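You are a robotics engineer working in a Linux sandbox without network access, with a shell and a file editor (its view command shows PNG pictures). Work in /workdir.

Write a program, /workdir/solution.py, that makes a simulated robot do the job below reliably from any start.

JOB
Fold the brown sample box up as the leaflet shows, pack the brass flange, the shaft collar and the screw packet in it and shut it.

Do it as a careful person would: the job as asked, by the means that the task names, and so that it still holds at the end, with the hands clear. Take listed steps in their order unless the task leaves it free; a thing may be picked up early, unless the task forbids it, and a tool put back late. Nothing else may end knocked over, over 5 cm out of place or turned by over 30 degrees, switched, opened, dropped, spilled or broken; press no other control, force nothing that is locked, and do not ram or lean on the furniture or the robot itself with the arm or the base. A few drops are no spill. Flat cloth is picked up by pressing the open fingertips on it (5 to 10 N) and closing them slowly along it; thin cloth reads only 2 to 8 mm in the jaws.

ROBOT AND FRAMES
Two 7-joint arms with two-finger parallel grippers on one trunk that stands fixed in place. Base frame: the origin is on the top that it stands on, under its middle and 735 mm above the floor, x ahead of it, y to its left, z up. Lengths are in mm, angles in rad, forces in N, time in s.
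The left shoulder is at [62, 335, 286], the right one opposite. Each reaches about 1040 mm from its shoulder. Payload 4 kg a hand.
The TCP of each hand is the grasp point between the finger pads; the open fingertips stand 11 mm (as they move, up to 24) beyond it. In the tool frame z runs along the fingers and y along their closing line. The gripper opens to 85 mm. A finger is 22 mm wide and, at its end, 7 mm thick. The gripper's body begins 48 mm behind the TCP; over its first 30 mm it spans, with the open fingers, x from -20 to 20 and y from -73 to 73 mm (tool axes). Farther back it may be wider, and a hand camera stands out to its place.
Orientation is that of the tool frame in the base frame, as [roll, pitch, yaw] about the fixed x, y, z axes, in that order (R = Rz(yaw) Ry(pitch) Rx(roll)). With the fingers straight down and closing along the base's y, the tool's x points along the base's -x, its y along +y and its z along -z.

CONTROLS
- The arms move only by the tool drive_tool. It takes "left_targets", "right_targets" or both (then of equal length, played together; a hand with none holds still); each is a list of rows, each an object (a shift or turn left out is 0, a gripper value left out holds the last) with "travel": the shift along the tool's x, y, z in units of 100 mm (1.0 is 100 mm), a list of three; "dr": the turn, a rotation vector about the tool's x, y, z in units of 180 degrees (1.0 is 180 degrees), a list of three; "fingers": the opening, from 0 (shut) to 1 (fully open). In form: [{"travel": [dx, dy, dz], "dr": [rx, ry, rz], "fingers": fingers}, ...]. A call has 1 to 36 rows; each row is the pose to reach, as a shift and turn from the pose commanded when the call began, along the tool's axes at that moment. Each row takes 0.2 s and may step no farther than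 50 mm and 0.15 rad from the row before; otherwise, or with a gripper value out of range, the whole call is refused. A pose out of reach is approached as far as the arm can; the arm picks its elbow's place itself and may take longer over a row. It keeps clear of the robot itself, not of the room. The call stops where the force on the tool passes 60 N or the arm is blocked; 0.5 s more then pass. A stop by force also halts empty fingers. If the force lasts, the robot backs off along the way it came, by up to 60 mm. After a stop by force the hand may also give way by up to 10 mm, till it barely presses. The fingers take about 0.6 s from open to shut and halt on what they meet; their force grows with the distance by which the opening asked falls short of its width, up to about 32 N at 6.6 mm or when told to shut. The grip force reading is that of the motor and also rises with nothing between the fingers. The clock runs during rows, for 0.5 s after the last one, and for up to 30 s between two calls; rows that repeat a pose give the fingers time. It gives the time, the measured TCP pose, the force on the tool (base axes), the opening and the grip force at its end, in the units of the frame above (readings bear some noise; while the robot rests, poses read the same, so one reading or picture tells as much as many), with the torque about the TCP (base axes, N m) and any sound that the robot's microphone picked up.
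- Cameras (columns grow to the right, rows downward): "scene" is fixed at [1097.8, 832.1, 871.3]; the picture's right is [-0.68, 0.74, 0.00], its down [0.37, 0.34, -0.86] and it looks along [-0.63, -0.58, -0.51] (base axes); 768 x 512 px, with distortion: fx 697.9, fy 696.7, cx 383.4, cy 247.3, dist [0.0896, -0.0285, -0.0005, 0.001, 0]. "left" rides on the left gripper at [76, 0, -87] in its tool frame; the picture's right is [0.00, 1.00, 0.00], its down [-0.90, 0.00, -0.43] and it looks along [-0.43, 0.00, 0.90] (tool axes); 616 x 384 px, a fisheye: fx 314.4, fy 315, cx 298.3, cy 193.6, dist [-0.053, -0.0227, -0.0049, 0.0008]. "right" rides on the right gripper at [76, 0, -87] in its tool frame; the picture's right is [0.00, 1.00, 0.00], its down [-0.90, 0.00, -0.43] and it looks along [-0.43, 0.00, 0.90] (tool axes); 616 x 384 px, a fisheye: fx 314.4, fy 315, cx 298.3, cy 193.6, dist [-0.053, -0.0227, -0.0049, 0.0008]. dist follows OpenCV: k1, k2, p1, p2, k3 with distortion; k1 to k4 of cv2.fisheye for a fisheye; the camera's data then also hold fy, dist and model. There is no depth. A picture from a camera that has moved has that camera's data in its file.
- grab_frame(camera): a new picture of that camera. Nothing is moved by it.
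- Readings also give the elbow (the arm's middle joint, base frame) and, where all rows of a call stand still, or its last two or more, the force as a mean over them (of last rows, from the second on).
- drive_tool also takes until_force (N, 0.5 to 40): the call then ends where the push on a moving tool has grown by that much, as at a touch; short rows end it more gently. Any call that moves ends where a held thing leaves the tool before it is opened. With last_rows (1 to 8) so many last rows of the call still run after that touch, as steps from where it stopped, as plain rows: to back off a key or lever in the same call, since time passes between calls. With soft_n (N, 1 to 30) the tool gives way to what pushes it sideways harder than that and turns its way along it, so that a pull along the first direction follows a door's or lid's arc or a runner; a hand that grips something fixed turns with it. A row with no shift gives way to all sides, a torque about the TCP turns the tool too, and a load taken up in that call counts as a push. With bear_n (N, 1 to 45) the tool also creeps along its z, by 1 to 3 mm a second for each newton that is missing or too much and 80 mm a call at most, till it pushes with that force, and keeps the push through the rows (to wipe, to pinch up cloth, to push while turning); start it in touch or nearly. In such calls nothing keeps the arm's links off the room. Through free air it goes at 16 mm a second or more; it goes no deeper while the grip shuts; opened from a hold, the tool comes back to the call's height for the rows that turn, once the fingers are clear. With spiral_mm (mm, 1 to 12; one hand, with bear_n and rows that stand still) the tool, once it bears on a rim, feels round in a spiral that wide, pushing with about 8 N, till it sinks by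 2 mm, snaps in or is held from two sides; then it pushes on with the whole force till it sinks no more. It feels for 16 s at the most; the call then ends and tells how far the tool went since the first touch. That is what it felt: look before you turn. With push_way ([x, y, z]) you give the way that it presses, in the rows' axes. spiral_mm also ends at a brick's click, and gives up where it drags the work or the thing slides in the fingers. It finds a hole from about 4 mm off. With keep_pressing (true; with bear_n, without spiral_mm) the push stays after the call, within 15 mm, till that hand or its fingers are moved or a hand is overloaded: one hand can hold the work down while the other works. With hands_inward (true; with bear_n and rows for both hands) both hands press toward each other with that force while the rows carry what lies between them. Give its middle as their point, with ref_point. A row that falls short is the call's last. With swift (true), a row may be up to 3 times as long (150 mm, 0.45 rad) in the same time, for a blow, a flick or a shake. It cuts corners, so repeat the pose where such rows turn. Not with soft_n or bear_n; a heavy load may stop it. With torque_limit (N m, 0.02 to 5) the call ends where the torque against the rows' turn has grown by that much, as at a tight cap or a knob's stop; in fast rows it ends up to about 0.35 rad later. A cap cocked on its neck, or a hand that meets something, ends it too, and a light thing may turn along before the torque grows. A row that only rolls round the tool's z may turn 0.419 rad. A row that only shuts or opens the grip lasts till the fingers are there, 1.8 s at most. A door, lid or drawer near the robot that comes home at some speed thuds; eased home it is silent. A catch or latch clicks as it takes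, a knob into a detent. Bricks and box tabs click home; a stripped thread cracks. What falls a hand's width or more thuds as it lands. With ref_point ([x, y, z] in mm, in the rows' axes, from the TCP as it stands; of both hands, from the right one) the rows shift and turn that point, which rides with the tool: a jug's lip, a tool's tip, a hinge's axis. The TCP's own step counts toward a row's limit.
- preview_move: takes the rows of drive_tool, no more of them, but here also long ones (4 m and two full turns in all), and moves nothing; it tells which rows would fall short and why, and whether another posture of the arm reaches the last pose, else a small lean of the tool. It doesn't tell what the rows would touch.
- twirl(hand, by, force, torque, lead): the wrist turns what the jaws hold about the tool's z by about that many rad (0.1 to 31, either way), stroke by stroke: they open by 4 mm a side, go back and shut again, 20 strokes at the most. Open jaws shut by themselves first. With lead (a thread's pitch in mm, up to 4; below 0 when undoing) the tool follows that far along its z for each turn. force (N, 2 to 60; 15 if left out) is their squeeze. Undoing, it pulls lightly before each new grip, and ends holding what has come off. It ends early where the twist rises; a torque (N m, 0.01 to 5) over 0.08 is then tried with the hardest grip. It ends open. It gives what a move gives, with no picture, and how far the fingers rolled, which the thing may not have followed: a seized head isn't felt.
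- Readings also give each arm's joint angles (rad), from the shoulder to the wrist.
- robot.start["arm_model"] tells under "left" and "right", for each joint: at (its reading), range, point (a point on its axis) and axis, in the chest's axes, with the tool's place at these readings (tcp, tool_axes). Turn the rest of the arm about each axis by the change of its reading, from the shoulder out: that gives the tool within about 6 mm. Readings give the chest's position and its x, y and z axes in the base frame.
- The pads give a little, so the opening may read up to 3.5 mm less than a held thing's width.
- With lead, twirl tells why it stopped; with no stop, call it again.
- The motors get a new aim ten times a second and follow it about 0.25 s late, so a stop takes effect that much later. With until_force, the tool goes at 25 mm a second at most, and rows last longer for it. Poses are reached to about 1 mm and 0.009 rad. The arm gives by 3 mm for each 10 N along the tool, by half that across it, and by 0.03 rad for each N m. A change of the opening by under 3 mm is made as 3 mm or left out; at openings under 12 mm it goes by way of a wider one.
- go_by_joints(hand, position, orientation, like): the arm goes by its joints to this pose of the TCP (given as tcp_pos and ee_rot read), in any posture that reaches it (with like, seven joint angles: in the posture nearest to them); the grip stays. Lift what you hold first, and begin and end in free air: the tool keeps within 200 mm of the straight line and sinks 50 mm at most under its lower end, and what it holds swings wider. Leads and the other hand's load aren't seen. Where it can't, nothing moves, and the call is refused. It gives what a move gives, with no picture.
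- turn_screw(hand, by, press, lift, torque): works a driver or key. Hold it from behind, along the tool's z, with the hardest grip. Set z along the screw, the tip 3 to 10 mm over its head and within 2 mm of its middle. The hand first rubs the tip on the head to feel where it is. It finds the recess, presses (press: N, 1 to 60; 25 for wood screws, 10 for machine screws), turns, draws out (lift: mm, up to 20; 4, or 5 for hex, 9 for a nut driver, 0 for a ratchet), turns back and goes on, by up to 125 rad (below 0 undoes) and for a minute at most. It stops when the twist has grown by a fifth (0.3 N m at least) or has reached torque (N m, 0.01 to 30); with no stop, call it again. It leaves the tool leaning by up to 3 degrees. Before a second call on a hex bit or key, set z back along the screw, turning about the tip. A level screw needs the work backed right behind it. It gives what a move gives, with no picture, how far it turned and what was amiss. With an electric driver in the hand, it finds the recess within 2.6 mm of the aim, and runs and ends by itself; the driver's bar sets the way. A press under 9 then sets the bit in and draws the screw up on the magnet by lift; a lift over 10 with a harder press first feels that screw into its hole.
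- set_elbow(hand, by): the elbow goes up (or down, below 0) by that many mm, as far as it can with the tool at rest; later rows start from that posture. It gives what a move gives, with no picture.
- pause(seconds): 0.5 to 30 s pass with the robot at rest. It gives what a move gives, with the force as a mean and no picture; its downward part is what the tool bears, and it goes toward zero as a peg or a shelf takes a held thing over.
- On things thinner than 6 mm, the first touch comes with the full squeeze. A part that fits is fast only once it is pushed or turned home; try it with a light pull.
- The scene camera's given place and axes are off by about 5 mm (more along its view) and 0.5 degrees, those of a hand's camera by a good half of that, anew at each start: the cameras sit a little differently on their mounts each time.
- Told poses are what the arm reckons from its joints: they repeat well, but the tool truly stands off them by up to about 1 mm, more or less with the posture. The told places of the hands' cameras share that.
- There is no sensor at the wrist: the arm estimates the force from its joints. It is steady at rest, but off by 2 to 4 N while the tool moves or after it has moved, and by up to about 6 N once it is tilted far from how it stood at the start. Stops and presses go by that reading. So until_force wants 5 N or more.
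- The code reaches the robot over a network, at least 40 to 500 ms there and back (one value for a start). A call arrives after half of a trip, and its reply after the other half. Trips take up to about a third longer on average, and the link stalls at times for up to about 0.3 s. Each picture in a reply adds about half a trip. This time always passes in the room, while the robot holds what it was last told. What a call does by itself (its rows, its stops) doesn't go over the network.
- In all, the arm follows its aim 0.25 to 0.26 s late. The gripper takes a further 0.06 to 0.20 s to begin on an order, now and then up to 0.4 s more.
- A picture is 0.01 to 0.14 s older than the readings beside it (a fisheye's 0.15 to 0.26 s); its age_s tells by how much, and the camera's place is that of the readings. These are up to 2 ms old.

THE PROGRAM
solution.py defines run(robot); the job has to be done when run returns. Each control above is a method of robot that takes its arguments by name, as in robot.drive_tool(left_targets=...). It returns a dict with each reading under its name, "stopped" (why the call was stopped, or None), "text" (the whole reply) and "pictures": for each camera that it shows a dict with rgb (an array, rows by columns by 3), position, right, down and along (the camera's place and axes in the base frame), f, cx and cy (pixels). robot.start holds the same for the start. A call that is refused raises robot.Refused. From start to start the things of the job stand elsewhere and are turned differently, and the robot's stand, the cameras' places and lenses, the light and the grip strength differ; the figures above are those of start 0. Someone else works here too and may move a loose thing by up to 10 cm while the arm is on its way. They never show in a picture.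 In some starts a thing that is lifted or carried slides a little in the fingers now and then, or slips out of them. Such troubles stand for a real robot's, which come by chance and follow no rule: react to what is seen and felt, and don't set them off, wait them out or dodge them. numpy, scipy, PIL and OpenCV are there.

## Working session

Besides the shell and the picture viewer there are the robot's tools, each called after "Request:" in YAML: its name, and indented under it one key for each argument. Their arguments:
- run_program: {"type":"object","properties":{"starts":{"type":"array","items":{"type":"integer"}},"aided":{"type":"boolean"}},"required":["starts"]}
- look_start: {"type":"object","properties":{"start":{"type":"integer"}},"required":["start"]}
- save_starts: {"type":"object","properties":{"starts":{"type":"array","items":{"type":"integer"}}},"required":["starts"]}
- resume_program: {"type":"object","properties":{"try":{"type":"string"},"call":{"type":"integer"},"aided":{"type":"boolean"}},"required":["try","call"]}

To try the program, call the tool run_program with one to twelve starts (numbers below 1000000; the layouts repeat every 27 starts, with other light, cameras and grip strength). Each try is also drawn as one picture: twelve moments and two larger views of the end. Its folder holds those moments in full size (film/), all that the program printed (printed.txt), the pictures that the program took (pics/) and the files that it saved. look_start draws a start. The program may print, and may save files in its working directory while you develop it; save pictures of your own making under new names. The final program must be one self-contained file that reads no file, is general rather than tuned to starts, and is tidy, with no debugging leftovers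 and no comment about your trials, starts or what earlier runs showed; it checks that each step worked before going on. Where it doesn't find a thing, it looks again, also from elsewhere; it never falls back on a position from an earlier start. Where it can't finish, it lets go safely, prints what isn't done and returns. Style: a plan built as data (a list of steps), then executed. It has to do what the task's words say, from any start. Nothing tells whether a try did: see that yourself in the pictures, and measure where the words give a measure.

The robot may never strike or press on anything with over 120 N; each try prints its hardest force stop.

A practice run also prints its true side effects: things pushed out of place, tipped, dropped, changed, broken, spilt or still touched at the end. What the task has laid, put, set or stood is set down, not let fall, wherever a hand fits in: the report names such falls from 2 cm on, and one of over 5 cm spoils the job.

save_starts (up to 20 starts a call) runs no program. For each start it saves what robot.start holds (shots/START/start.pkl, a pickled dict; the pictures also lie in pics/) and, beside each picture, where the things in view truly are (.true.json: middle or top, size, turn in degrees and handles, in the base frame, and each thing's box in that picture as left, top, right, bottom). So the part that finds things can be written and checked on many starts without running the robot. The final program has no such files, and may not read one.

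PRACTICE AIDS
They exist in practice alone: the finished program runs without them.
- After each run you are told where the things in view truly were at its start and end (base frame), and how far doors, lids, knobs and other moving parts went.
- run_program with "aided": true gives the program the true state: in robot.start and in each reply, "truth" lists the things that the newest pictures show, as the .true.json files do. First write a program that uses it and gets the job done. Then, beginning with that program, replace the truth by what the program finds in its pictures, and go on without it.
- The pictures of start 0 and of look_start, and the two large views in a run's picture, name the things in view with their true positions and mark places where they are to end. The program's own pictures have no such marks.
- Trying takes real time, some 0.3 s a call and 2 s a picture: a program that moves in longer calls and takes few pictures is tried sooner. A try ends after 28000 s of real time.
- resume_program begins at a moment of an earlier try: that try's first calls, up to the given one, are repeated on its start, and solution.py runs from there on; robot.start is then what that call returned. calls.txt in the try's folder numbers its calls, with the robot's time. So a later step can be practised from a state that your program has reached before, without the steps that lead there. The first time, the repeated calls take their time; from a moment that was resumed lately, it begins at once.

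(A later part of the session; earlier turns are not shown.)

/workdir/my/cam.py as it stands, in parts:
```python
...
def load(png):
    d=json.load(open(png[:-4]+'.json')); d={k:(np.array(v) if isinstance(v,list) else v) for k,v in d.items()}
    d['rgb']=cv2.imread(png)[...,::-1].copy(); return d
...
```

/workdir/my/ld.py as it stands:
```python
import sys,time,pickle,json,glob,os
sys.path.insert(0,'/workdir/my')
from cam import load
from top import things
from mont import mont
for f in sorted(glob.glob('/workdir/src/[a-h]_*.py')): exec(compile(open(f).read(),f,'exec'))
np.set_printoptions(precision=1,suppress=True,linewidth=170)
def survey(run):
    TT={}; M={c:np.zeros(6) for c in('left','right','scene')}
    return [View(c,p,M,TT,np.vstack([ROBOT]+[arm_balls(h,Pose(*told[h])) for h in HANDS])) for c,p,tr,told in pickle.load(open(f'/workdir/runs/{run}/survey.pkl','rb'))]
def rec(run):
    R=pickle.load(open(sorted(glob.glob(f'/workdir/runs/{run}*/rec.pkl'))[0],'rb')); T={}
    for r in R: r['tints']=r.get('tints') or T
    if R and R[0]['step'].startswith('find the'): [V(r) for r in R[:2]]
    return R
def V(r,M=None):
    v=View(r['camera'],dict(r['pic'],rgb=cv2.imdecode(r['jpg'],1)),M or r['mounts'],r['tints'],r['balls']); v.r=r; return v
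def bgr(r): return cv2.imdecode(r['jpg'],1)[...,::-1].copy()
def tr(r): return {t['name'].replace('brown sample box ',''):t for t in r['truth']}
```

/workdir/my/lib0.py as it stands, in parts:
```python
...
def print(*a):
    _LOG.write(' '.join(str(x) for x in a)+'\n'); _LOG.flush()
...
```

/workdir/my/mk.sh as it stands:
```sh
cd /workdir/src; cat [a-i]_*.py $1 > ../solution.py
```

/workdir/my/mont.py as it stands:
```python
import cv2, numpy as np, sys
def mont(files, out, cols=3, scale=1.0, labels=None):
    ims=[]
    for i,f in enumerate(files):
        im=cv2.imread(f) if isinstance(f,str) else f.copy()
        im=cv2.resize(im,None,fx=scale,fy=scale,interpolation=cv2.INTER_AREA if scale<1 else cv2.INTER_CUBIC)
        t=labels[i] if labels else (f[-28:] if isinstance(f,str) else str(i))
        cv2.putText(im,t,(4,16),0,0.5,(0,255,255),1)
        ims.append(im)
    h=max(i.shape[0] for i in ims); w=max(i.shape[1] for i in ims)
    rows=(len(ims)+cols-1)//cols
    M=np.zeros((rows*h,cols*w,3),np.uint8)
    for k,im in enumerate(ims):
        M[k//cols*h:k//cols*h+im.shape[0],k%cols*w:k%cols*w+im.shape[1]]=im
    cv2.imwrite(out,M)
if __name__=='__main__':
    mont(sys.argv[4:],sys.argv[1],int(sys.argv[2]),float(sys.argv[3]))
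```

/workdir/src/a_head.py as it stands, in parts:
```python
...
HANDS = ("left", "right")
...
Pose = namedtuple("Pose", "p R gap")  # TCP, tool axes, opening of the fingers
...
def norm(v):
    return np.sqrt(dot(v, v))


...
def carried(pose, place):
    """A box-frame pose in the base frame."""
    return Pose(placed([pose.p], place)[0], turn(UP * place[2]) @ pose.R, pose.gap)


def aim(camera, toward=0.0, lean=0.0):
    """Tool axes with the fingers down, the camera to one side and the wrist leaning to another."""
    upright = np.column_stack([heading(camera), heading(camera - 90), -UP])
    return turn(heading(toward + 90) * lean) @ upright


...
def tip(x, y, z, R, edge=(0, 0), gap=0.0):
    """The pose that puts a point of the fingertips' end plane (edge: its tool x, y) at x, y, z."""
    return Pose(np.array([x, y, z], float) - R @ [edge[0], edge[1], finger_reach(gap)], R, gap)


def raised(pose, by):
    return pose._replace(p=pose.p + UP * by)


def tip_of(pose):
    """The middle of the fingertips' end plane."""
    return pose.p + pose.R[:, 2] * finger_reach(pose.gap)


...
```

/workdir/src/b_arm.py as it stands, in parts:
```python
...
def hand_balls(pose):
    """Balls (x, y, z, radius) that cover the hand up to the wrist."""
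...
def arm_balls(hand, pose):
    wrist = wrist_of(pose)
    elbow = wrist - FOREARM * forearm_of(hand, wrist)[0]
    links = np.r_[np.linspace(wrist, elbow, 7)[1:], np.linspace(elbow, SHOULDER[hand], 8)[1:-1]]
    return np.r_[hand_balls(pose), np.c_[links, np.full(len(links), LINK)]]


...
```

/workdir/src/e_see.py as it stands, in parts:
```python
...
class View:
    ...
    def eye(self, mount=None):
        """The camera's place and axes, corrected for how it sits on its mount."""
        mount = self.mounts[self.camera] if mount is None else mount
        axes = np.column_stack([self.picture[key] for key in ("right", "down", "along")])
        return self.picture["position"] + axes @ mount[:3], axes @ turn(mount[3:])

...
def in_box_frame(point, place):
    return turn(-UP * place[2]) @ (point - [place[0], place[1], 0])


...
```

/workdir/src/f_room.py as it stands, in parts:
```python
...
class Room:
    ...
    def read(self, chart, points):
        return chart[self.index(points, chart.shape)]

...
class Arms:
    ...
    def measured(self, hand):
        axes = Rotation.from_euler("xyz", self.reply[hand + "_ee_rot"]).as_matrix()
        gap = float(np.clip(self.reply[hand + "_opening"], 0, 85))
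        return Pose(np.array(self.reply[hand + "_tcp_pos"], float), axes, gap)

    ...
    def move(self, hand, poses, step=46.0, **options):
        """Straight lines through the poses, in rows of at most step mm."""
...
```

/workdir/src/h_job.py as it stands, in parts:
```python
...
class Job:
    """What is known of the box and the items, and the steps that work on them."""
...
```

View /workdir/my/chk0.png

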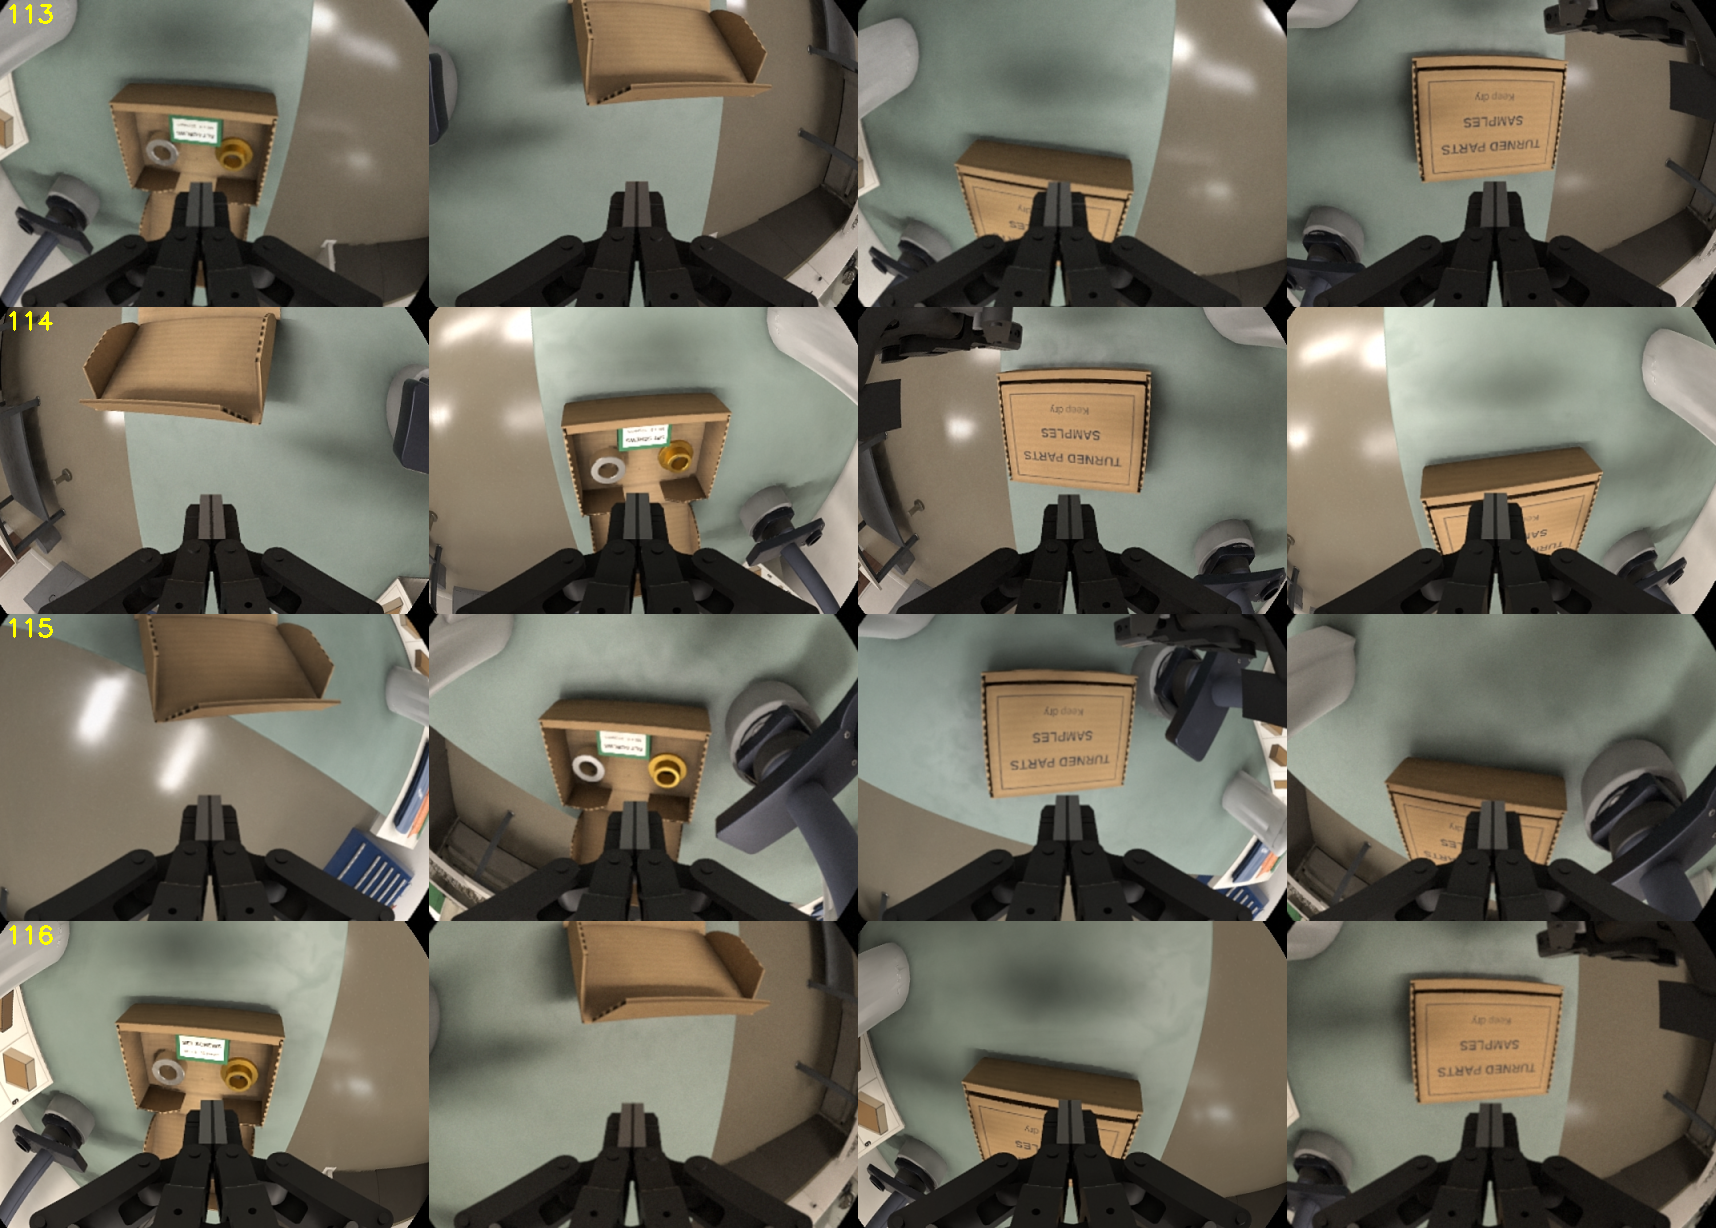

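View /workdir/my/chk1.png

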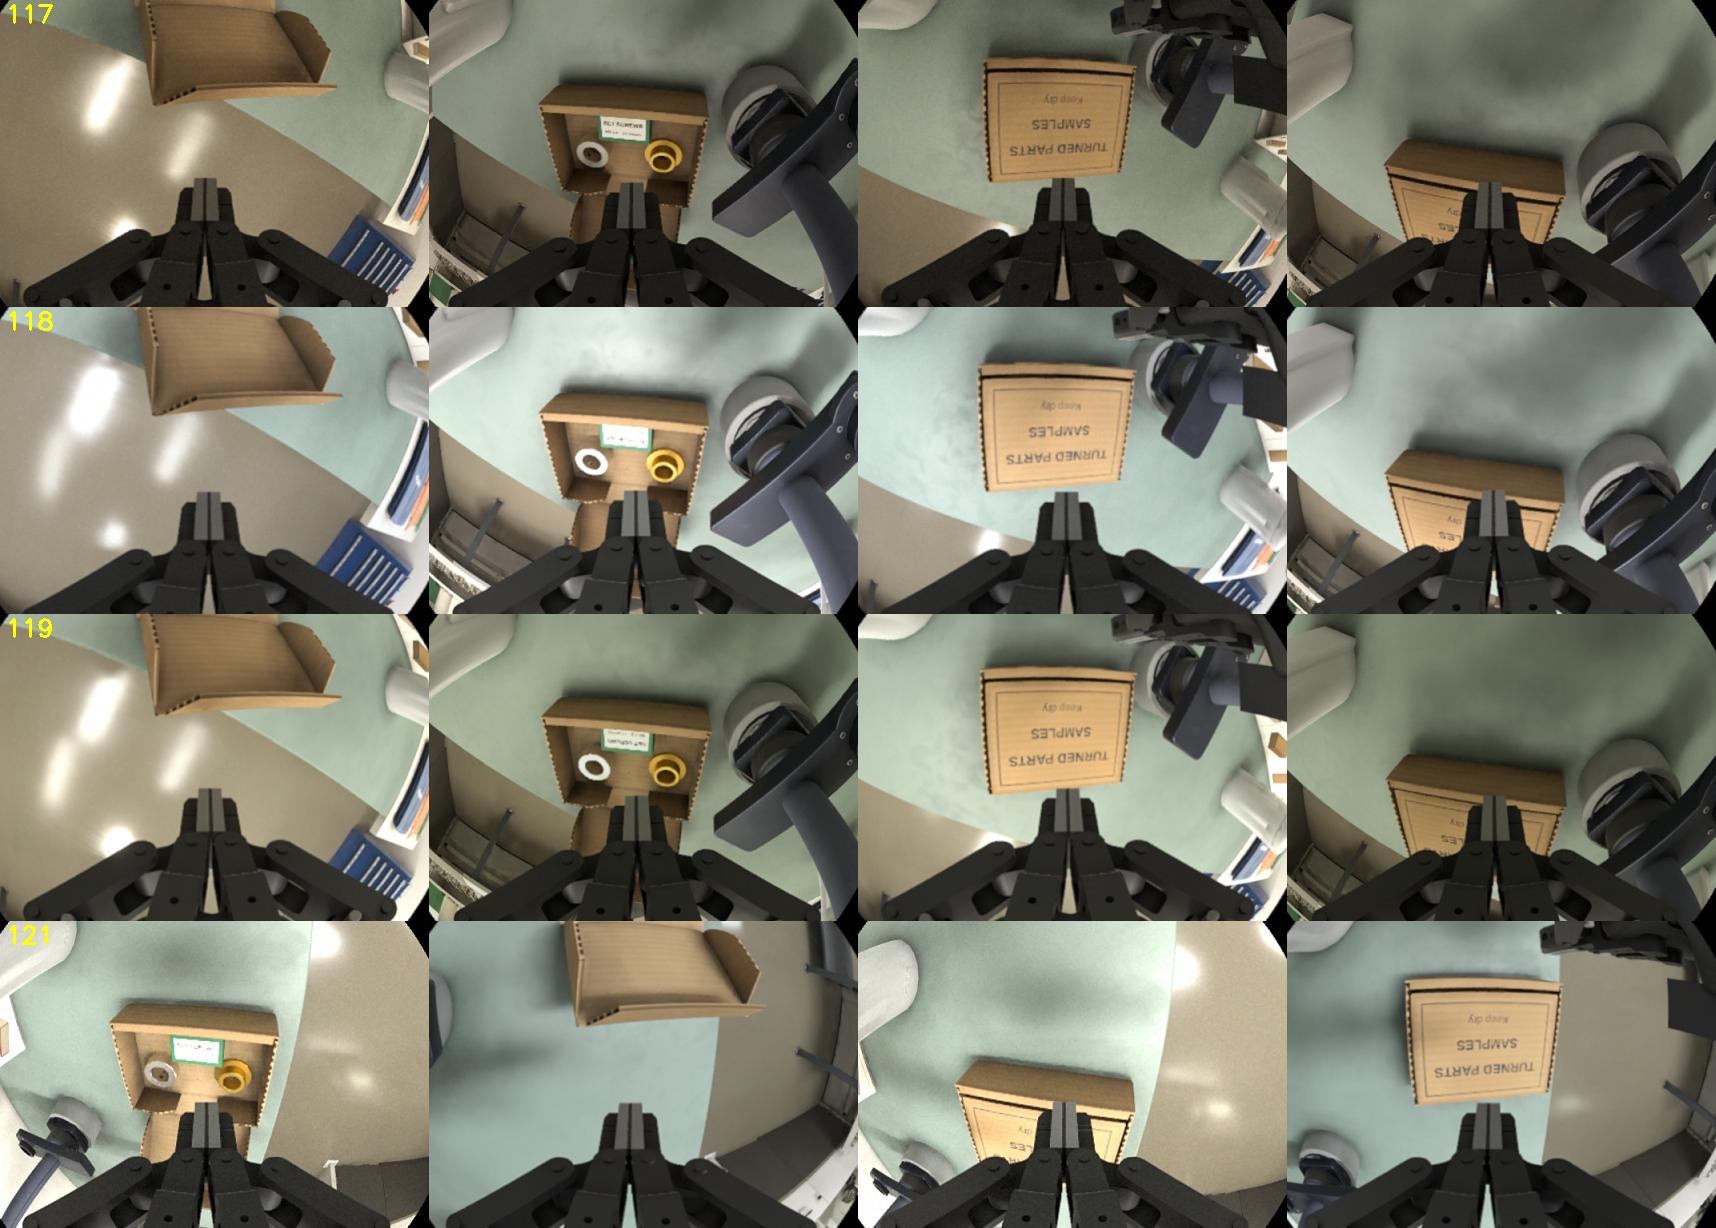

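View /workdir/my/chk2.png

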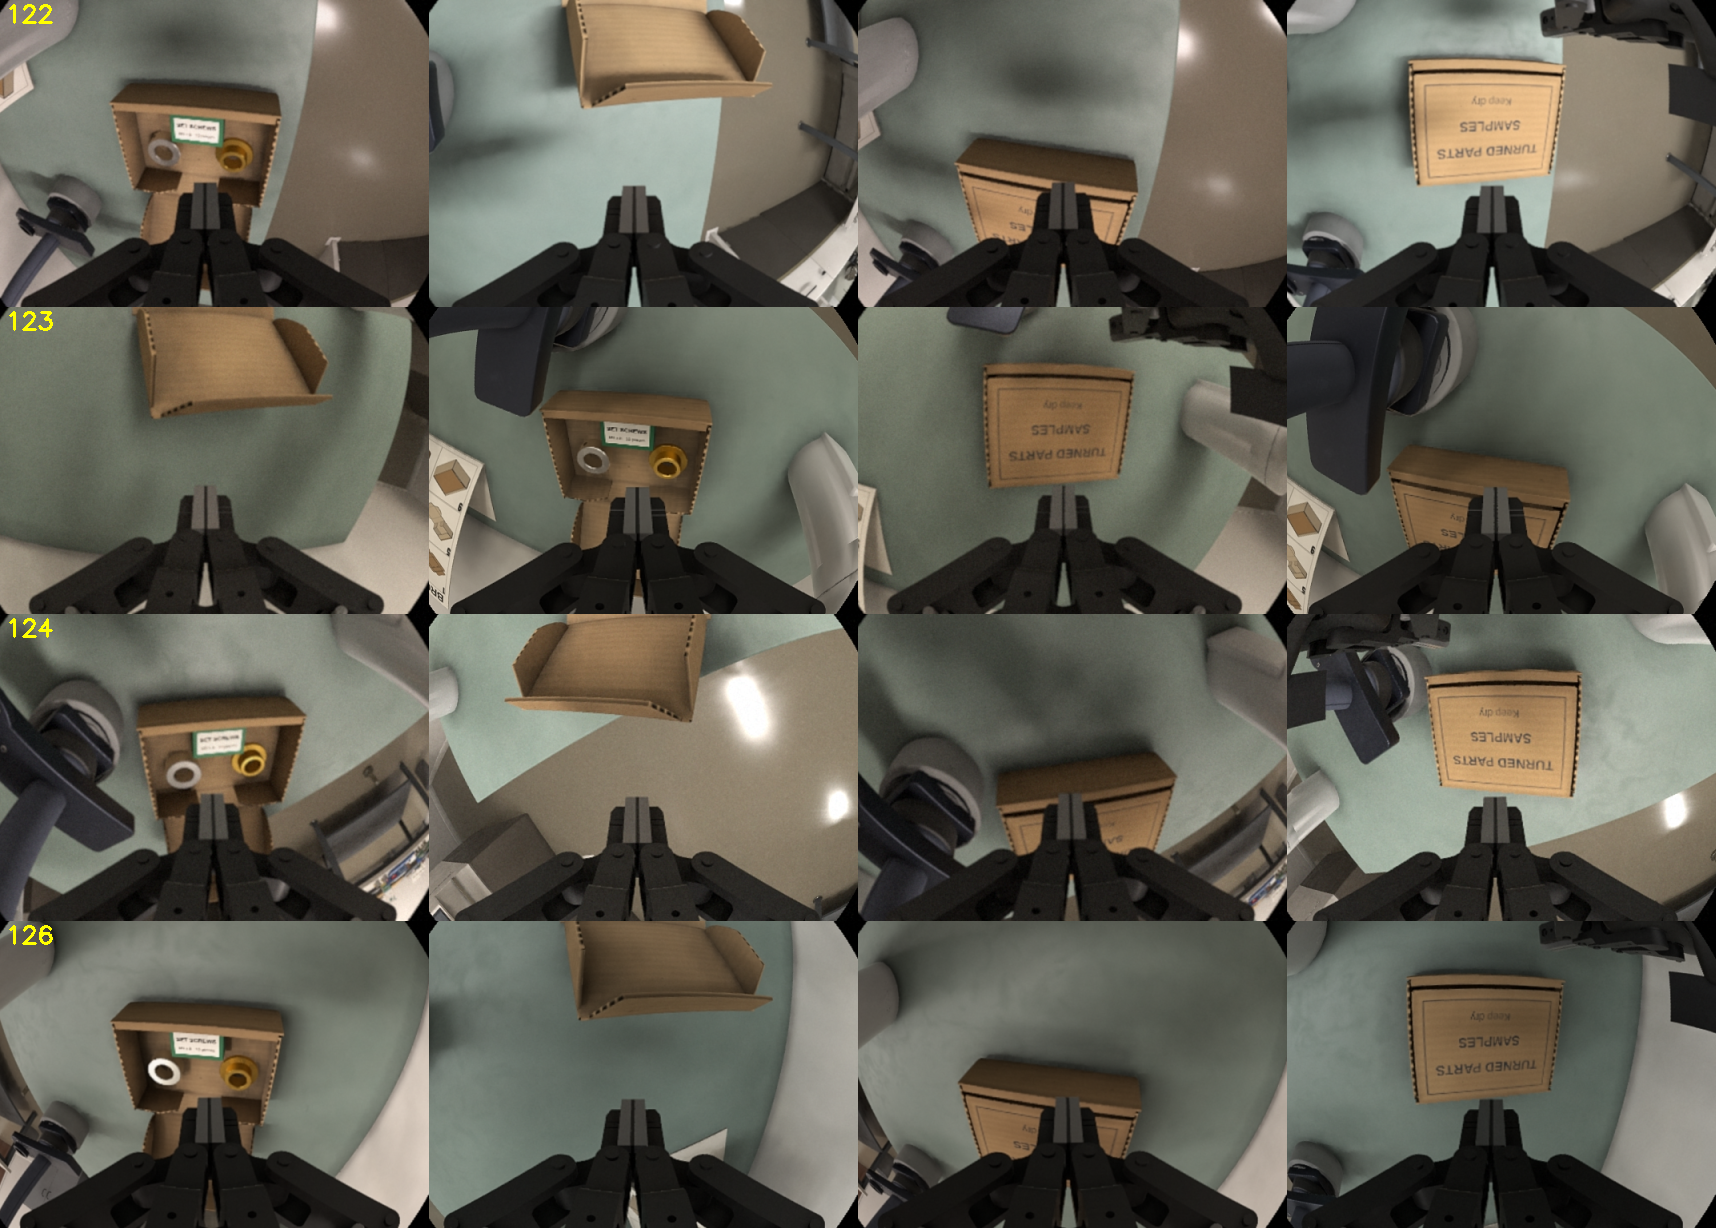

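```bash
cd /workdir; cp solution.py /workdir/my/solution_092.py; cp -r src my/src_092; grep -n -v -E "drive_tool$|grab_frame$|pause$|set_elbow$" runs/092_start114/calls.txt | head; awk '$3=="s" && $4=="pause"{printf "%s(%s) ",$1,$2}' runs/092_start114/calls.txt; echo; ls runs/092_start114/pics | grep png | sort -n | tr '\n' ' '
```

```text
79(237.5) 119(340.6) 220(579.8) 354(795.6) 374(840.0) 426(957.6) 444(996.0) 453(1032.0) 455(1039.9) 
000_left.png 000_right.png 000_scene.png 013_left.png 016_right.png 019_left.png 022_right.png 024_left.png 027_right.png 033_left.png 040_right.png 044_left.png 048_right.png 053_left.png 065_left.png 068_right.png 079_right.png 086_left.png 087_right.png 091_left.png 103_left.png 104_right.png 107_right.png 119_left.png 125_right.png 132_left.png 133_right.png 136_left.png 148_left.png 149_right.png 157_left.png 158_right.png 161_left.png 168_left.png 169_right.png 178_left.png 179_right.png 182_right.png 189_left.png 190_right.png 194_left.png 195_right.png 199_left.png 210_left.png 216_right.png 224_left.png 225_right.png 228_right.png 234_left.png 235_right.png 243_left.png 244_right.png 247_right.png 259_left.png 260_right.png 266_left.png 267_right.png 270_right.png 289_left.png 290_right.png 292_right.png 300_left.png 306_right.png 308_right.png 310_right.png 318_left.png 319_right.png 322_left.png 323_right.png 329_right.png 330_left.png 331_right.png 333_right.png 341_left.png 342_right.png 344_left.png 345_right.png 352_right.png 353_left.png 354_right.png 356_left.png 365_left.png 366_right.png 368_left.png 369_right.png 376_left.png 377_left.png 378_right.png 384_left.png 385_right.png 388_right.png 399_left.png 400_right.png 405_left.png 406_right.png 409_right.png 420_left.png 421_right.png 426_right.png 436_left.png 439_right.png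 443_left.png 444_right.png 447_left.png 456_left.png 457_right.png 463_left.png 464_right.png 468_left.png 474_left.png 475_right.png 481_left.png 482_right.png 485_left.png 502_left.png 503_right.png 
```

```bash
cd /workdir; python - <<'E'
import cv2,numpy as np
N='178_left 179_right 182_right 189_left 190_right 194_left 195_right 199_left 210_left 216_right 224_left 225_right'.split()
I=[]
for n in N:
    i=cv2.resize(cv2.imread(f'runs/092_start114/pics/{n}.png'),None,fx=.62,fy=.62,interpolation=cv2.INTER_AREA); cv2.putText(i,n,(4,18),0,.6,(0,255,255),2); I.append(i)
cv2.imwrite('my/a.png',np.vstack([np.hstack(I[k:k+4]) for k in (0,4,8)]))
E
```

```text
(no output)
```

View /workdir/my/a.png

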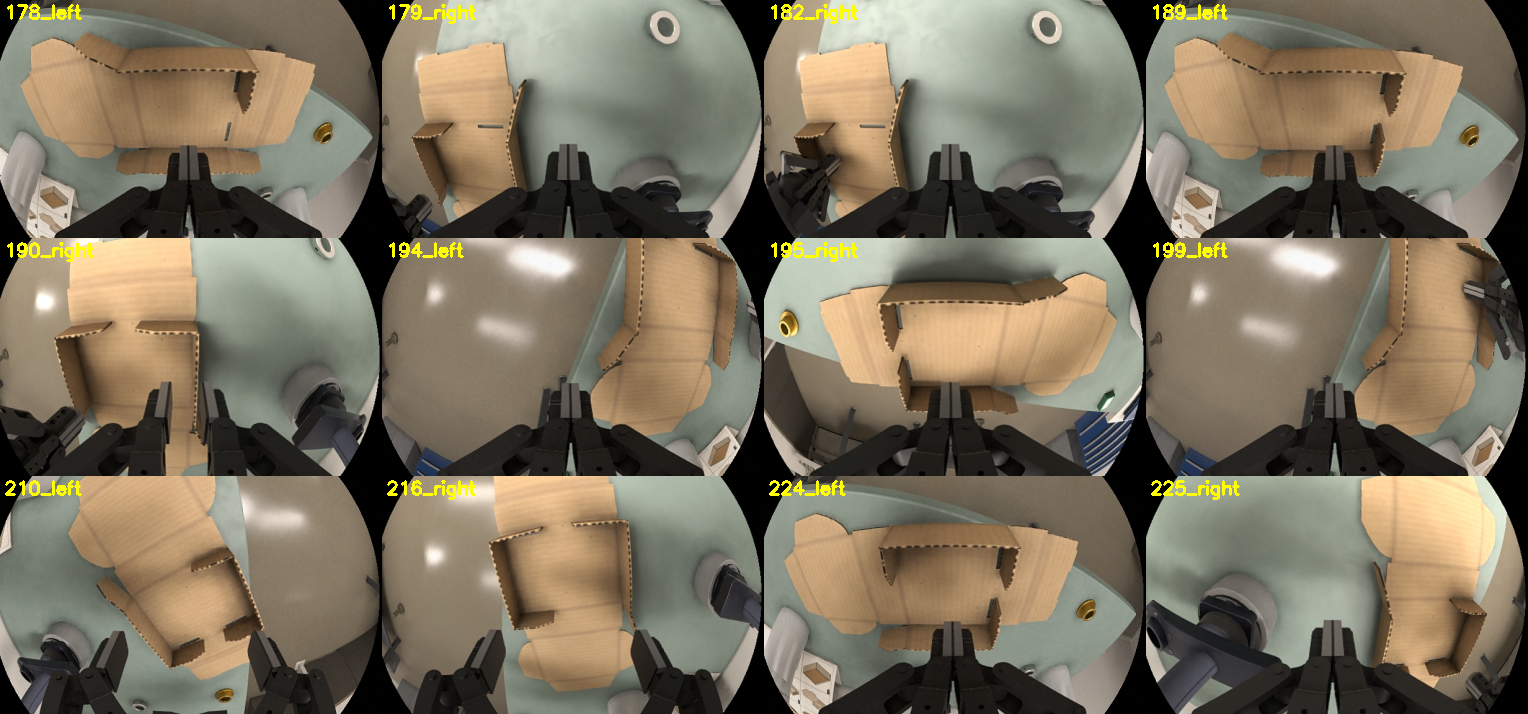

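```bash
cd /workdir; sed -n 160,196p runs/092_start114/calls.txt | tr '\n' ';'; echo; for n in 194_left 195_right 199_left; do head -c 60 runs/092_start114/pics/$n.json; echo; done; sed -n 1,60p my/kin.py
```

```text
160 425.0 s grab_frame;161 434.3 s drive_tool;162 436.0 s drive_tool;163 439.9 s drive_tool;164 440.3 s grab_frame;165 440.9 s grab_frame;166 443.5 s drive_tool;167 445.6 s drive_tool;168 446.0 s grab_frame;169 448.5 s drive_tool;170 453.2 s drive_tool;171 455.0 s drive_tool;172 457.0 s drive_tool;173 459.1 s drive_tool;174 460.4 s drive_tool;175 462.1 s drive_tool;176 465.4 s drive_tool;177 470.5 s drive_tool;178 470.9 s grab_frame;179 473.0 s drive_tool;180 479.7 s drive_tool;181 481.2 s set_elbow;182 482.4 s set_elbow;183 483.6 s set_elbow;184 484.0 s grab_frame;185 486.6 s drive_tool;186 489.6 s drive_tool;187 495.1 s drive_tool;188 496.3 s set_elbow;189 497.5 s set_elbow;190 498.7 s set_elbow;191 499.1 s grab_frame;192 499.7 s grab_frame;193 502.3 s drive_tool;194 504.4 s drive_tool;195 504.8 s grab_frame;196 507.2 s drive_tool;
{"position": [391.3, 94.4, 209.9], "right": [-0.9447, -0.327
{"position": [128.8, -5.1, 182.8], "right": [-0.3191, 0.9477
{"position": [391.2, 94.4, 209.9], "right": [-0.9447, -0.327
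def skew(a): return np.array([[0,-a[2],a[1]],[a[2],0,-a[0]],[-a[1],a[0],0.]])
class Arm:
    def __init__(s,start,h):
        m=start['arm_model'][h]; C=np.array(start['chest axes'],float).T; o=np.array(start['chest position'],float)
        s.at=np.array(m['at']); s.lim=np.array(m['range']); s.pt=np.array(m['point'])@C.T+o
        s.ax=np.array([unit(a) for a in m['axis']])@C.T; s.tcp=C@np.array(m['tcp'])+o
        u,_,v=np.linalg.svd(C@np.array(m['tool_axes']).T); s.R0=u@v
        s.K=[skew(a) for a in s.ax]; s.K2=[k@k for k in s.K]; s.h=h
    def fk(s,q):
        R=np.eye(3); t=np.zeros(3); P=np.empty((7,3)); A=np.empty((7,3))
        for i,d in enumerate(q-s.at):
            P[i]=R@s.pt[i]+t; A[i]=R@s.ax[i]
            R=R@(np.eye(3)+np.sin(d)*s.K[i]+(1-np.cos(d))*s.K2[i]); t=P[i]-R@s.pt[i]
        return R@s.tcp+t,R@s.R0,P,A
    def ik(s,p,R,q0,j3=None,it=60,wrap=True):
        q=np.array(q0,float)
        for _ in range(it):
            c,C,P,A=s.fk(q)
            e=np.r_[(p-c)/300,cv2.Rodrigues(R@C.T)[0].ravel()]
            J=np.vstack([np.cross(A,c-P).T/300,A.T])
            if j3 is not None: J=np.vstack([J,np.eye(7)[2]]); e=np.r_[e,j3-q[2]]
            if np.abs(e).max()<3e-4: break
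            d=J.T@np.linalg.solve(J@J.T+1e-4*np.eye(len(e)),e); q+=d*min(1,0.5/np.abs(d).max())
        else: return None
        return (q+np.pi)%(2*np.pi)-np.pi if wrap else q
    def seed(s,p,R):
        w=p-309*R[:,2]-s.pt[0]; return np.array([np.arctan2(w[1],w[0])*s.ax[0][2],0.3,0,1.9,0,0.9,0])
    def margin(s,q): return np.minimum(q-s.lim[:,0],s.lim[:,1]-q)
    def solve(s,p,R,j3s=(0,.3,-.3,.6,-.6,.9,-.9),need=0.25):
        best=None
        for j3 in j3s:
            q0=s.seed(p,R); c,C,P,A=s.fk(q0); q0[6]+=cv2.Rodrigues(R@C.T)[0].ravel()@A[6]
            q=s.ik(p,R,q0,j3)
            if q is None: continue
            m=s.margin(q)[[0,1,2,4,5,6]].min()
            if best is None or m>best[0]: best=(m,q)
            if m>need: break
        return None if best is None else best[1]
```

```bash
cd /workdir; cat > solution.py <<'E'
import pickle
def run(robot):
    s=robot.start
    print(s.get('stopped'))
    for k in s:
        if k.startswith(('left_','right_')): print(k,s[k])
    pickle.dump({k:v for k,v in s.items() if k!='pictures'},open('st.pkl','wb'))
    for c in ('scene','left','right'): robot.grab_frame(camera=c)
E
```

```text
(no output)
```

Request:
resume_program:
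  try: "092_start114"
  call: 172

```text
start 114: the program ran to its end; ended at 459 s after 3 calls; force stops 1, the hardest at 60 N; side effects: sample box is still touched; picture: runs/093_start114/film.png
truly, at the start (base frame, mm): brown sample box middle [181.0, 64.0, 2.0], turned 82.0 degrees; brass flange middle [194.0, -85.0, 9.0], turned -107.0 degrees; brown sample box inside top [179.0, 64.0, 3.0], turned 82.0 degrees; shaft collar middle [86.0, -210.0, 9.0], turned 151.0 degrees; screw packet middle [244.0, 263.0, 9.0], turned -117.0 degrees; brown sample box right front ear middle [280.0, 150.0, 2.0], turned to -0.0 degrees (shut 90.0, open 0.0); brown sample box left front ear middle [253.0, -46.0, 2.0], turned to -0.0 degrees (shut 90.0, open 0.0); brown sample box inner wall middle [315.0, 45.0, 2.0], turned to 0.0 degrees (shut 90.0, open 0.0); brown sample box wall top middle [290.0, 49.0, 2.0], turned to -0.0 degrees (shut 90.0, open 0.0); brown sample box right side middle [194.0, 162.0, 2.0], turned to -0.0 degrees (shut 90.0, open 0.0); brown sample box front wall middle [264.0, 52.0, 2.0], turned to -0.0 degrees (shut 90.0, open 0.0); brown sample box left side middle [167.0, -34.0, 2.0], turned to -0.0 degrees (shut 90.0, open 0.0)
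truly, at the end (base frame, mm): brown sample box middle [261.0, 41.0, 2.0], turned 19.0 degrees; brass flange middle [290.0, -199.0, 9.0], turned -106.0 degrees; brown sample box inside top [260.0, 43.0, 3.0], turned 19.0 degrees; screw packet middle [289.0, 462.0, 9.0], turned 30.0 degrees; brown sample box left side middle [188.0, 17.0, 24.0], turned to 88.7 degrees (shut 90.0, open 0.0); brown sample box right back ear middle [289.0, 114.0, 23.0], turned to 87.6 degrees (shut 90.0, open 0.0); brown sample box left front ear middle [234.0, -30.0, 25.0], turned to 89.0 degrees (shut 90.0, open 0.0); brown sample box right side middle [332.0, 66.0, 24.0], turned to 92.0 degrees (shut 90.0, open 0.0); brown sample box left back ear middle [154.0, 92.0, 24.0], turned to -18.1 degrees (shut 90.0, open 0.0); brown sample box back wall middle [234.0, 121.0, 2.0], turned to 0.1 degrees (shut 90.0, open 0.0); brown sample box front wall middle [288.0, -39.0, 2.0], turned to 0.2 degrees (shut 90.0, open 0.0); brown sample box right front ear middle [324.0, 1.0, 23.0], turned to 88.6 degrees (shut 90.0, open 0.0); brown sample box wall top middle [296.0, -63.0, 2.0], turned to -0.0 degrees (shut 90.0, open 0.0); brown sample box inner wall middle [304.0, -87.0, 2.0], turned to -0.0 degrees (shut 90.0, open 0.0); brown sample box right lid wing middle [291.0, 227.0, 2.0], turned to 0.1 degrees (shut 90.0, open 0.0); brown sample box lid middle [208.0, 196.0, 2.0], turned to -0.1 degrees (shut 90.0, open 0.0)
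truly, parts that move: brown sample box right front ear turns from 90 (shut) to 0 (open) degrees: -0 at the start, -57.7 to 166.5 on the way, 88.6 at the end; brown sample box left front ear turns from 90 (shut) to 0 (open) degrees: -0 at the start, -35.8 to 166.6 on the way, 89 at the end; brown sample box inner wall turns from 90 (shut) to 0 (open) degrees: 0 at the start, 0 to 0 on the way, -0 at the end; brown sample box wall top turns from 90 (shut) to 0 (open) degrees: -0 at the start, -0 to -0 on the way, -0 at the end; brown sample box right side turns from 90 (shut) to 0 (open) degrees: -0 at the start, -0 to 154.2 on the way, 92 at the end; brown sample box front wall turns from 90 (shut) to 0 (open) degrees: -0 at the start, -0 to 0.2 on the way, 0.2 at the end; brown sample box left side turns from 90 (shut) to 0 (open) degrees: -0 at the start, -0 to 148.3 on the way, 88.7 at the end; brown sample box right back ear turns from 90 (shut) to 0 (open) degrees: 0 at the start, -57.7 to 164.7 on the way, 87.6 at the end
stopped in row 6 (right hand): the force on the tool passed its limit at 60 N (the readings are from after the stop); the commanded pose is now the measured one
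left_tcp_pos [311.8, 93.6, 75.4]
left_ee_rot [-3.133, 0.004, -1.244]
left_wrist_force [-0.6, 1.6, 2.0]
left_ft_torque [-0.32, -0.13, 0.15]
left_opening 18.0
left_gripper_force 0.0
left_joint angles [0.768, 0.475, 0.012, 2.161, 0.01, 0.506, 0.478]
left_elbow [202.0, 200.0, 660.1]
right_tcp_pos [220.8, 27.1, 29.0]
right_ee_rot [3.14, 0.295, -2.81]
right_wrist_force [1.2, 1.4, 1.7]
right_ft_torque [-0.32, 0.29, 0.01]
right_opening 0.0
right_gripper_force 20.6
right_joint angles [1.401, 0.627, 0.086, 2.229, 1.007, 0.234, 1.155]
right_elbow [106.9, -87.0, 626.0]
```

```bash
cd /workdir; cp my/solution_092.py solution.py; md5sum solution.py; ls -d runs/093*; ls runs/093*/pics
```

```text
62efdf5e270bfcb236795839bb38cfba  solution.py
runs/093_start114
205_scene.json
205_scene.png
206_left.json
206_left.png
207_right.json
207_right.png
```

```bash
cd /workdir; cat > my/t44.py <<'E'
exec(open('/workdir/my/ld.py').read())
s=pickle.load(open('/workdir/runs/093_start114/st.pkl','rb'))
P={h:Pose(np.array(s[h+'_tcp_pos']),Rotation.from_euler('xyz',s[h+'_ee_rot']).as_matrix(),s[h+'_opening']) for h in HANDS}
for dz in (-45,-30,-15,0,15,30,45):
    a,b=arm_balls('left',raised(P['left'],dz)),arm_balls('right',P['right'])
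    g=norm(a[:,None,:3]-b[:,:3])-a[:,None,3]-b[:,3]; i,j=np.unravel_index(g.argmin(),g.shape)
    print(dz,'%.1f'%g.min(),i,a[i],j,b[j])
print((hand_balls(Pose(np.zeros(3),np.eye(3),18.)))[:19])
E
python my/t44.py; python - <<'E'
import cv2,numpy as np
a=cv2.imread('/workdir/runs/093_start114/pics/205_scene.png'); b=cv2.imread('/workdir/runs/093_start114/pics/207_right.png')
cv2.imwrite('/workdir/my/a.png',np.hstack([a,cv2.resize(b,(821,512))]))
E
```

```text
-45 31.0 17 [270.5  79.4  80.   24. ] 17 [193.7  61.1  76.9  24. ]
-30 30.1 17 [270.5  79.4  95.   24. ] 6 [229.3  29.8 137.3  23. ]
-15 23.0 17 [270.5  79.4 110.   24. ] 6 [229.3  29.8 137.3  23. ]
0 18.6 17 [270.5  79.4 125.   24. ] 6 [229.3  29.8 137.3  23. ]
15 17.5 17 [270.5  79.4 140.   24. ] 6 [229.3  29.8 137.3  23. ]
30 19.9 17 [270.5  79.4 155.   24. ] 6 [229.3  29.8 137.3  23. ]
45 25.3 17 [270.5  79.4 170.   24. ] 6 [229.3  29.8 137.3  23. ]
[[   0.     0.   -62.    26. ]
 [   0.     0.  -105.    39. ]
 [   0.     0.  -150.    41. ]
 [   0.     0.  -200.    41. ]
 [   0.     0.  -250.    44. ]
 [   0.     0.  -309.5   58. ]
 [ -40.     0.  -101.    23. ]
 [  80.     0.  -101.    26. ]
 [  48.     0.  -112.    15. ]
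 [   0.   -12.    15.6   10. ]
 [   0.   -13.    -1.4   12. ]
 [   0.   -22.   -22.4   20. ]
 [   0.   -43.2  -50.    24. ]
 [  57.   -22.  -153.    26. ]
 [   0.    12.    15.6   10. ]
 [   0.    13.    -1.4   12. ]
 [   0.    22.   -22.4   20. ]
 [   0.    43.2  -50.    24. ]
 [  57.    22.  -153.    26. ]]
```

View /workdir/my/a.png

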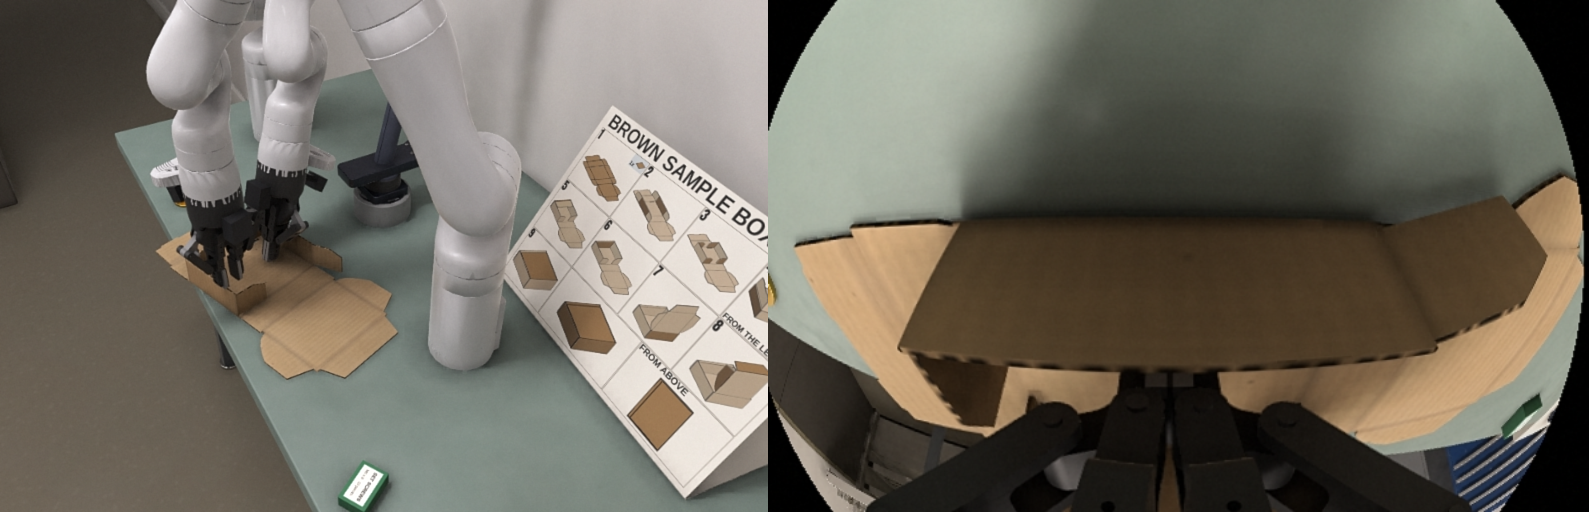

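```bash
cd /workdir; cat > src/x3.py <<'E'


def run(robot):
    np.set_printoptions(precision=2,suppress=True,linewidth=200)
    j=Job(robot); A=j.arms; place=np.array([260.5,41.,19.])
    def show(tag):
        r=A.reply; print(tag,in_box_frame(tip_of(A.measured('left')),place).round(),'L',r['left_wrist_force'],'R',r['right_wrist_force'],in_box_frame(tip_of(A.measured('right')),place).round(1),r['right_joint angles'][2::2],r['stopped'] and r['stopped'][:40])
    show('start'); R=aim(-90)
    for x,z in [(58,10),(58,10)]+[(55,z) for z in range(30,101,6)]:
        try: A.move('left',[carried(tip(x+10,34.5,z,R,gap=20),place)])
        except Trouble: show('stop'); robot.grab_frame(camera='scene'); break
        show(z)
E
sh my/mk.sh x3.py
```

```text
(no output)
```

Request:
resume_program:
  try: "092_start114"
  call: 171

```text
start 114: the program ran to its end; ended at 473 s after 14 calls; force stops 0; side effects: sample box is still touched; picture: runs/094_start114/film.png
truly, at the start (base frame, mm): brown sample box middle [181.0, 64.0, 2.0], turned 82.0 degrees; brass flange middle [194.0, -85.0, 9.0], turned -107.0 degrees; brown sample box inside top [179.0, 64.0, 3.0], turned 82.0 degrees; shaft collar middle [86.0, -210.0, 9.0], turned 151.0 degrees; screw packet middle [244.0, 263.0, 9.0], turned -117.0 degrees; brown sample box right front ear middle [280.0, 150.0, 2.0], turned to -0.0 degrees (shut 90.0, open 0.0); brown sample box left front ear middle [253.0, -46.0, 2.0], turned to -0.0 degrees (shut 90.0, open 0.0); brown sample box inner wall middle [315.0, 45.0, 2.0], turned to 0.0 degrees (shut 90.0, open 0.0); brown sample box wall top middle [290.0, 49.0, 2.0], turned to -0.0 degrees (shut 90.0, open 0.0); brown sample box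 right side middle [194.0, 162.0, 2.0], turned to -0.0 degrees (shut 90.0, open 0.0); brown sample box front wall middle [264.0, 52.0, 2.0], turned to -0.0 degrees (shut 90.0, open 0.0); brown sample box left side middle [167.0, -34.0, 2.0], turned to -0.0 degrees (shut 90.0, open 0.0)
truly, at the end (base frame, mm): brown sample box middle [261.0, 42.0, 2.0], turned 19.0 degrees; brass flange middle [290.0, -199.0, 9.0], turned -106.0 degrees; brown sample box inside top [261.0, 44.0, 3.0], turned 19.0 degrees; screw packet middle [289.0, 462.0, 9.0], turned 30.0 degrees; brown sample box left side middle [188.0, 17.0, 24.0], turned to 88.7 degrees (shut 90.0, open 0.0); brown sample box left front ear middle [235.0, -29.0, 25.0], turned to 89.0 degrees (shut 90.0, open 0.0); brown sample box left back ear middle [154.0, 92.0, 24.0], turned to -18.1 degrees (shut 90.0, open 0.0); brown sample box back wall middle [233.0, 122.0, 2.0], turned to 0.2 degrees (shut 90.0, open 0.0); brown sample box front wall middle [289.0, -38.0, 2.0], turned to 0.6 degrees (shut 90.0, open 0.0); brown sample box right back ear middle [290.0, 112.0, 23.0], turned to 92.8 degrees (shut 90.0, open 0.0); brown sample box right side middle [333.0, 67.0, 24.0], turned to 92.0 degrees (shut 90.0, open 0.0); brown sample box right front ear middle [325.0, 2.0, 23.0], turned to 88.6 degrees (shut 90.0, open 0.0); brown sample box wall top middle [297.0, -62.0, 2.0], turned to -0.0 degrees (shut 90.0, open 0.0); brown sample box inner wall middle [306.0, -86.0, 2.0], turned to -0.0 degrees (shut 90.0, open 0.0); brown sample box lid middle [208.0, 196.0, 2.0], turned to -0.2 degrees (shut 90.0, open 0.0); brown sample box left lid wing middle [123.0, 170.0, 2.0], turned to 0.8 degrees (shut 90.0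, open 0.0)
truly, parts that move: brown sample box right front ear turns from 90 (shut) to 0 (open) degrees: -0 at the start, -57.7 to 166.5 on the way, 88.6 at the end; brown sample box left front ear turns from 90 (shut) to 0 (open) degrees: -0 at the start, -35.8 to 166.6 on the way, 89 at the end; brown sample box inner wall turns from 90 (shut) to 0 (open) degrees: 0 at the start, 0 to 0 on the way, -0 at the end; brown sample box wall top turns from 90 (shut) to 0 (open) degrees: -0 at the start, -0 to -0 on the way, -0 at the end; brown sample box right side turns from 90 (shut) to 0 (open) degrees: -0 at the start, -0 to 154.2 on the way, 92 at the end; brown sample box front wall turns from 90 (shut) to 0 (open) degrees: -0 at the start, -0 to 0.7 on the way, 0.6 at the end; brown sample box left side turns from 90 (shut) to 0 (open) degrees: -0 at the start, -0 to 148.3 on the way, 88.7 at the end; brown sample box right back ear turns from 90 (shut) to 0 (open) degrees: 0 at the start, -57.7 to 164.7 on the way, 92.8 at the end
start [73. 34. 11.] L [1.0, 1.9, 0.6] R [1.1, -0.9, 14.9] [-34.1   0.2   5.4] [0.093, 1.014, 1.152] None
10 [69. 35. 10.] L [3.2, 2.3, 1.3] R [1.0, -0.9, 14.9] [-34.1   0.2   5.4] [0.093, 1.014, 1.152] None
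10 [69. 35. 10.] L [3.3, 2.3, 1.3] R [1.0, -1.0, 14.9] [-34.1   0.2   5.4] [0.093, 1.014, 1.152] None
30 [66. 35. 28.] L [3.2, 3.1, -2.4] R [-0.6, -1.9, 16.7] [-34.7   0.4   7.4] [0.073, 1.002, 1.168] None
36 [66. 35. 34.] L [2.1, 2.5, -2.3] R [-0.9, -1.8, 14.2] [-34.9   0.4   7.8] [0.07, 1.0, 1.169] None
42 [66. 35. 41.] L [2.0, 3.1, -2.3] R [-1.4, -1.6, 13.0] [-35.    0.6   6.7] [0.077, 1.004, 1.164] None
48 [65. 35. 47.] L [2.2, 2.7, -2.1] R [-1.5, -0.9, 13.1] [-35.    0.6   6.4] [0.084, 1.009, 1.157] None
54 [64. 35. 53.] L [0.1, 1.0, -0.3] R [-2.2, -1.2, 14.6] [-35.1   0.5   5.5] [0.084, 1.009, 1.157] None
60 [64. 34. 59.] L [0.4, 1.3, -0.1] R [-2.3, -1.1, 14.8] [-35.1   0.5   5.5] [0.084, 1.009, 1.157] None
66 [65. 34. 66.] L [0.7, 0.8, -0.1] R [-2.2, -1.0, 14.7] [-35.1   0.6   5.5] [0.084, 1.009, 1.157] None
72 [65. 35. 72.] L [0.1, 0.7, -0.1] R [-2.2, -0.9, 14.7] [-35.    0.6   5.5] [0.084, 1.011, 1.157] None
78 [65. 34. 77.] L [0.4, 0.9, 0.8] R [-2.1, -0.9, 14.6] [-35.    0.6   5.5] [0.084, 1.011, 1.157] None
84 [64. 35. 83.] L [-0.6, -0.1, 0.9] R [-2.0, -0.9, 14.6] [-35.    0.6   5.5] [0.084, 1.011, 1.157] None
90 [65. 34. 90.] L [-0.7, 0.8, 1.0] R [-2.0, -0.8, 14.6] [-34.9   0.7   5.5] [0.084, 1.011, 1.157] None
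96 [66. 34. 97.] L [-0.2, 1.0, 0.3] R [-1.9, -0.8, 14.5] [-34.9   0.7   5.5] [0.086, 1.011, 1.155] None
```

```bash
cd /workdir; sh my/mk.sh; md5sum solution.py
```

```text
62efdf5e270bfcb236795839bb38cfba  solution.py
```

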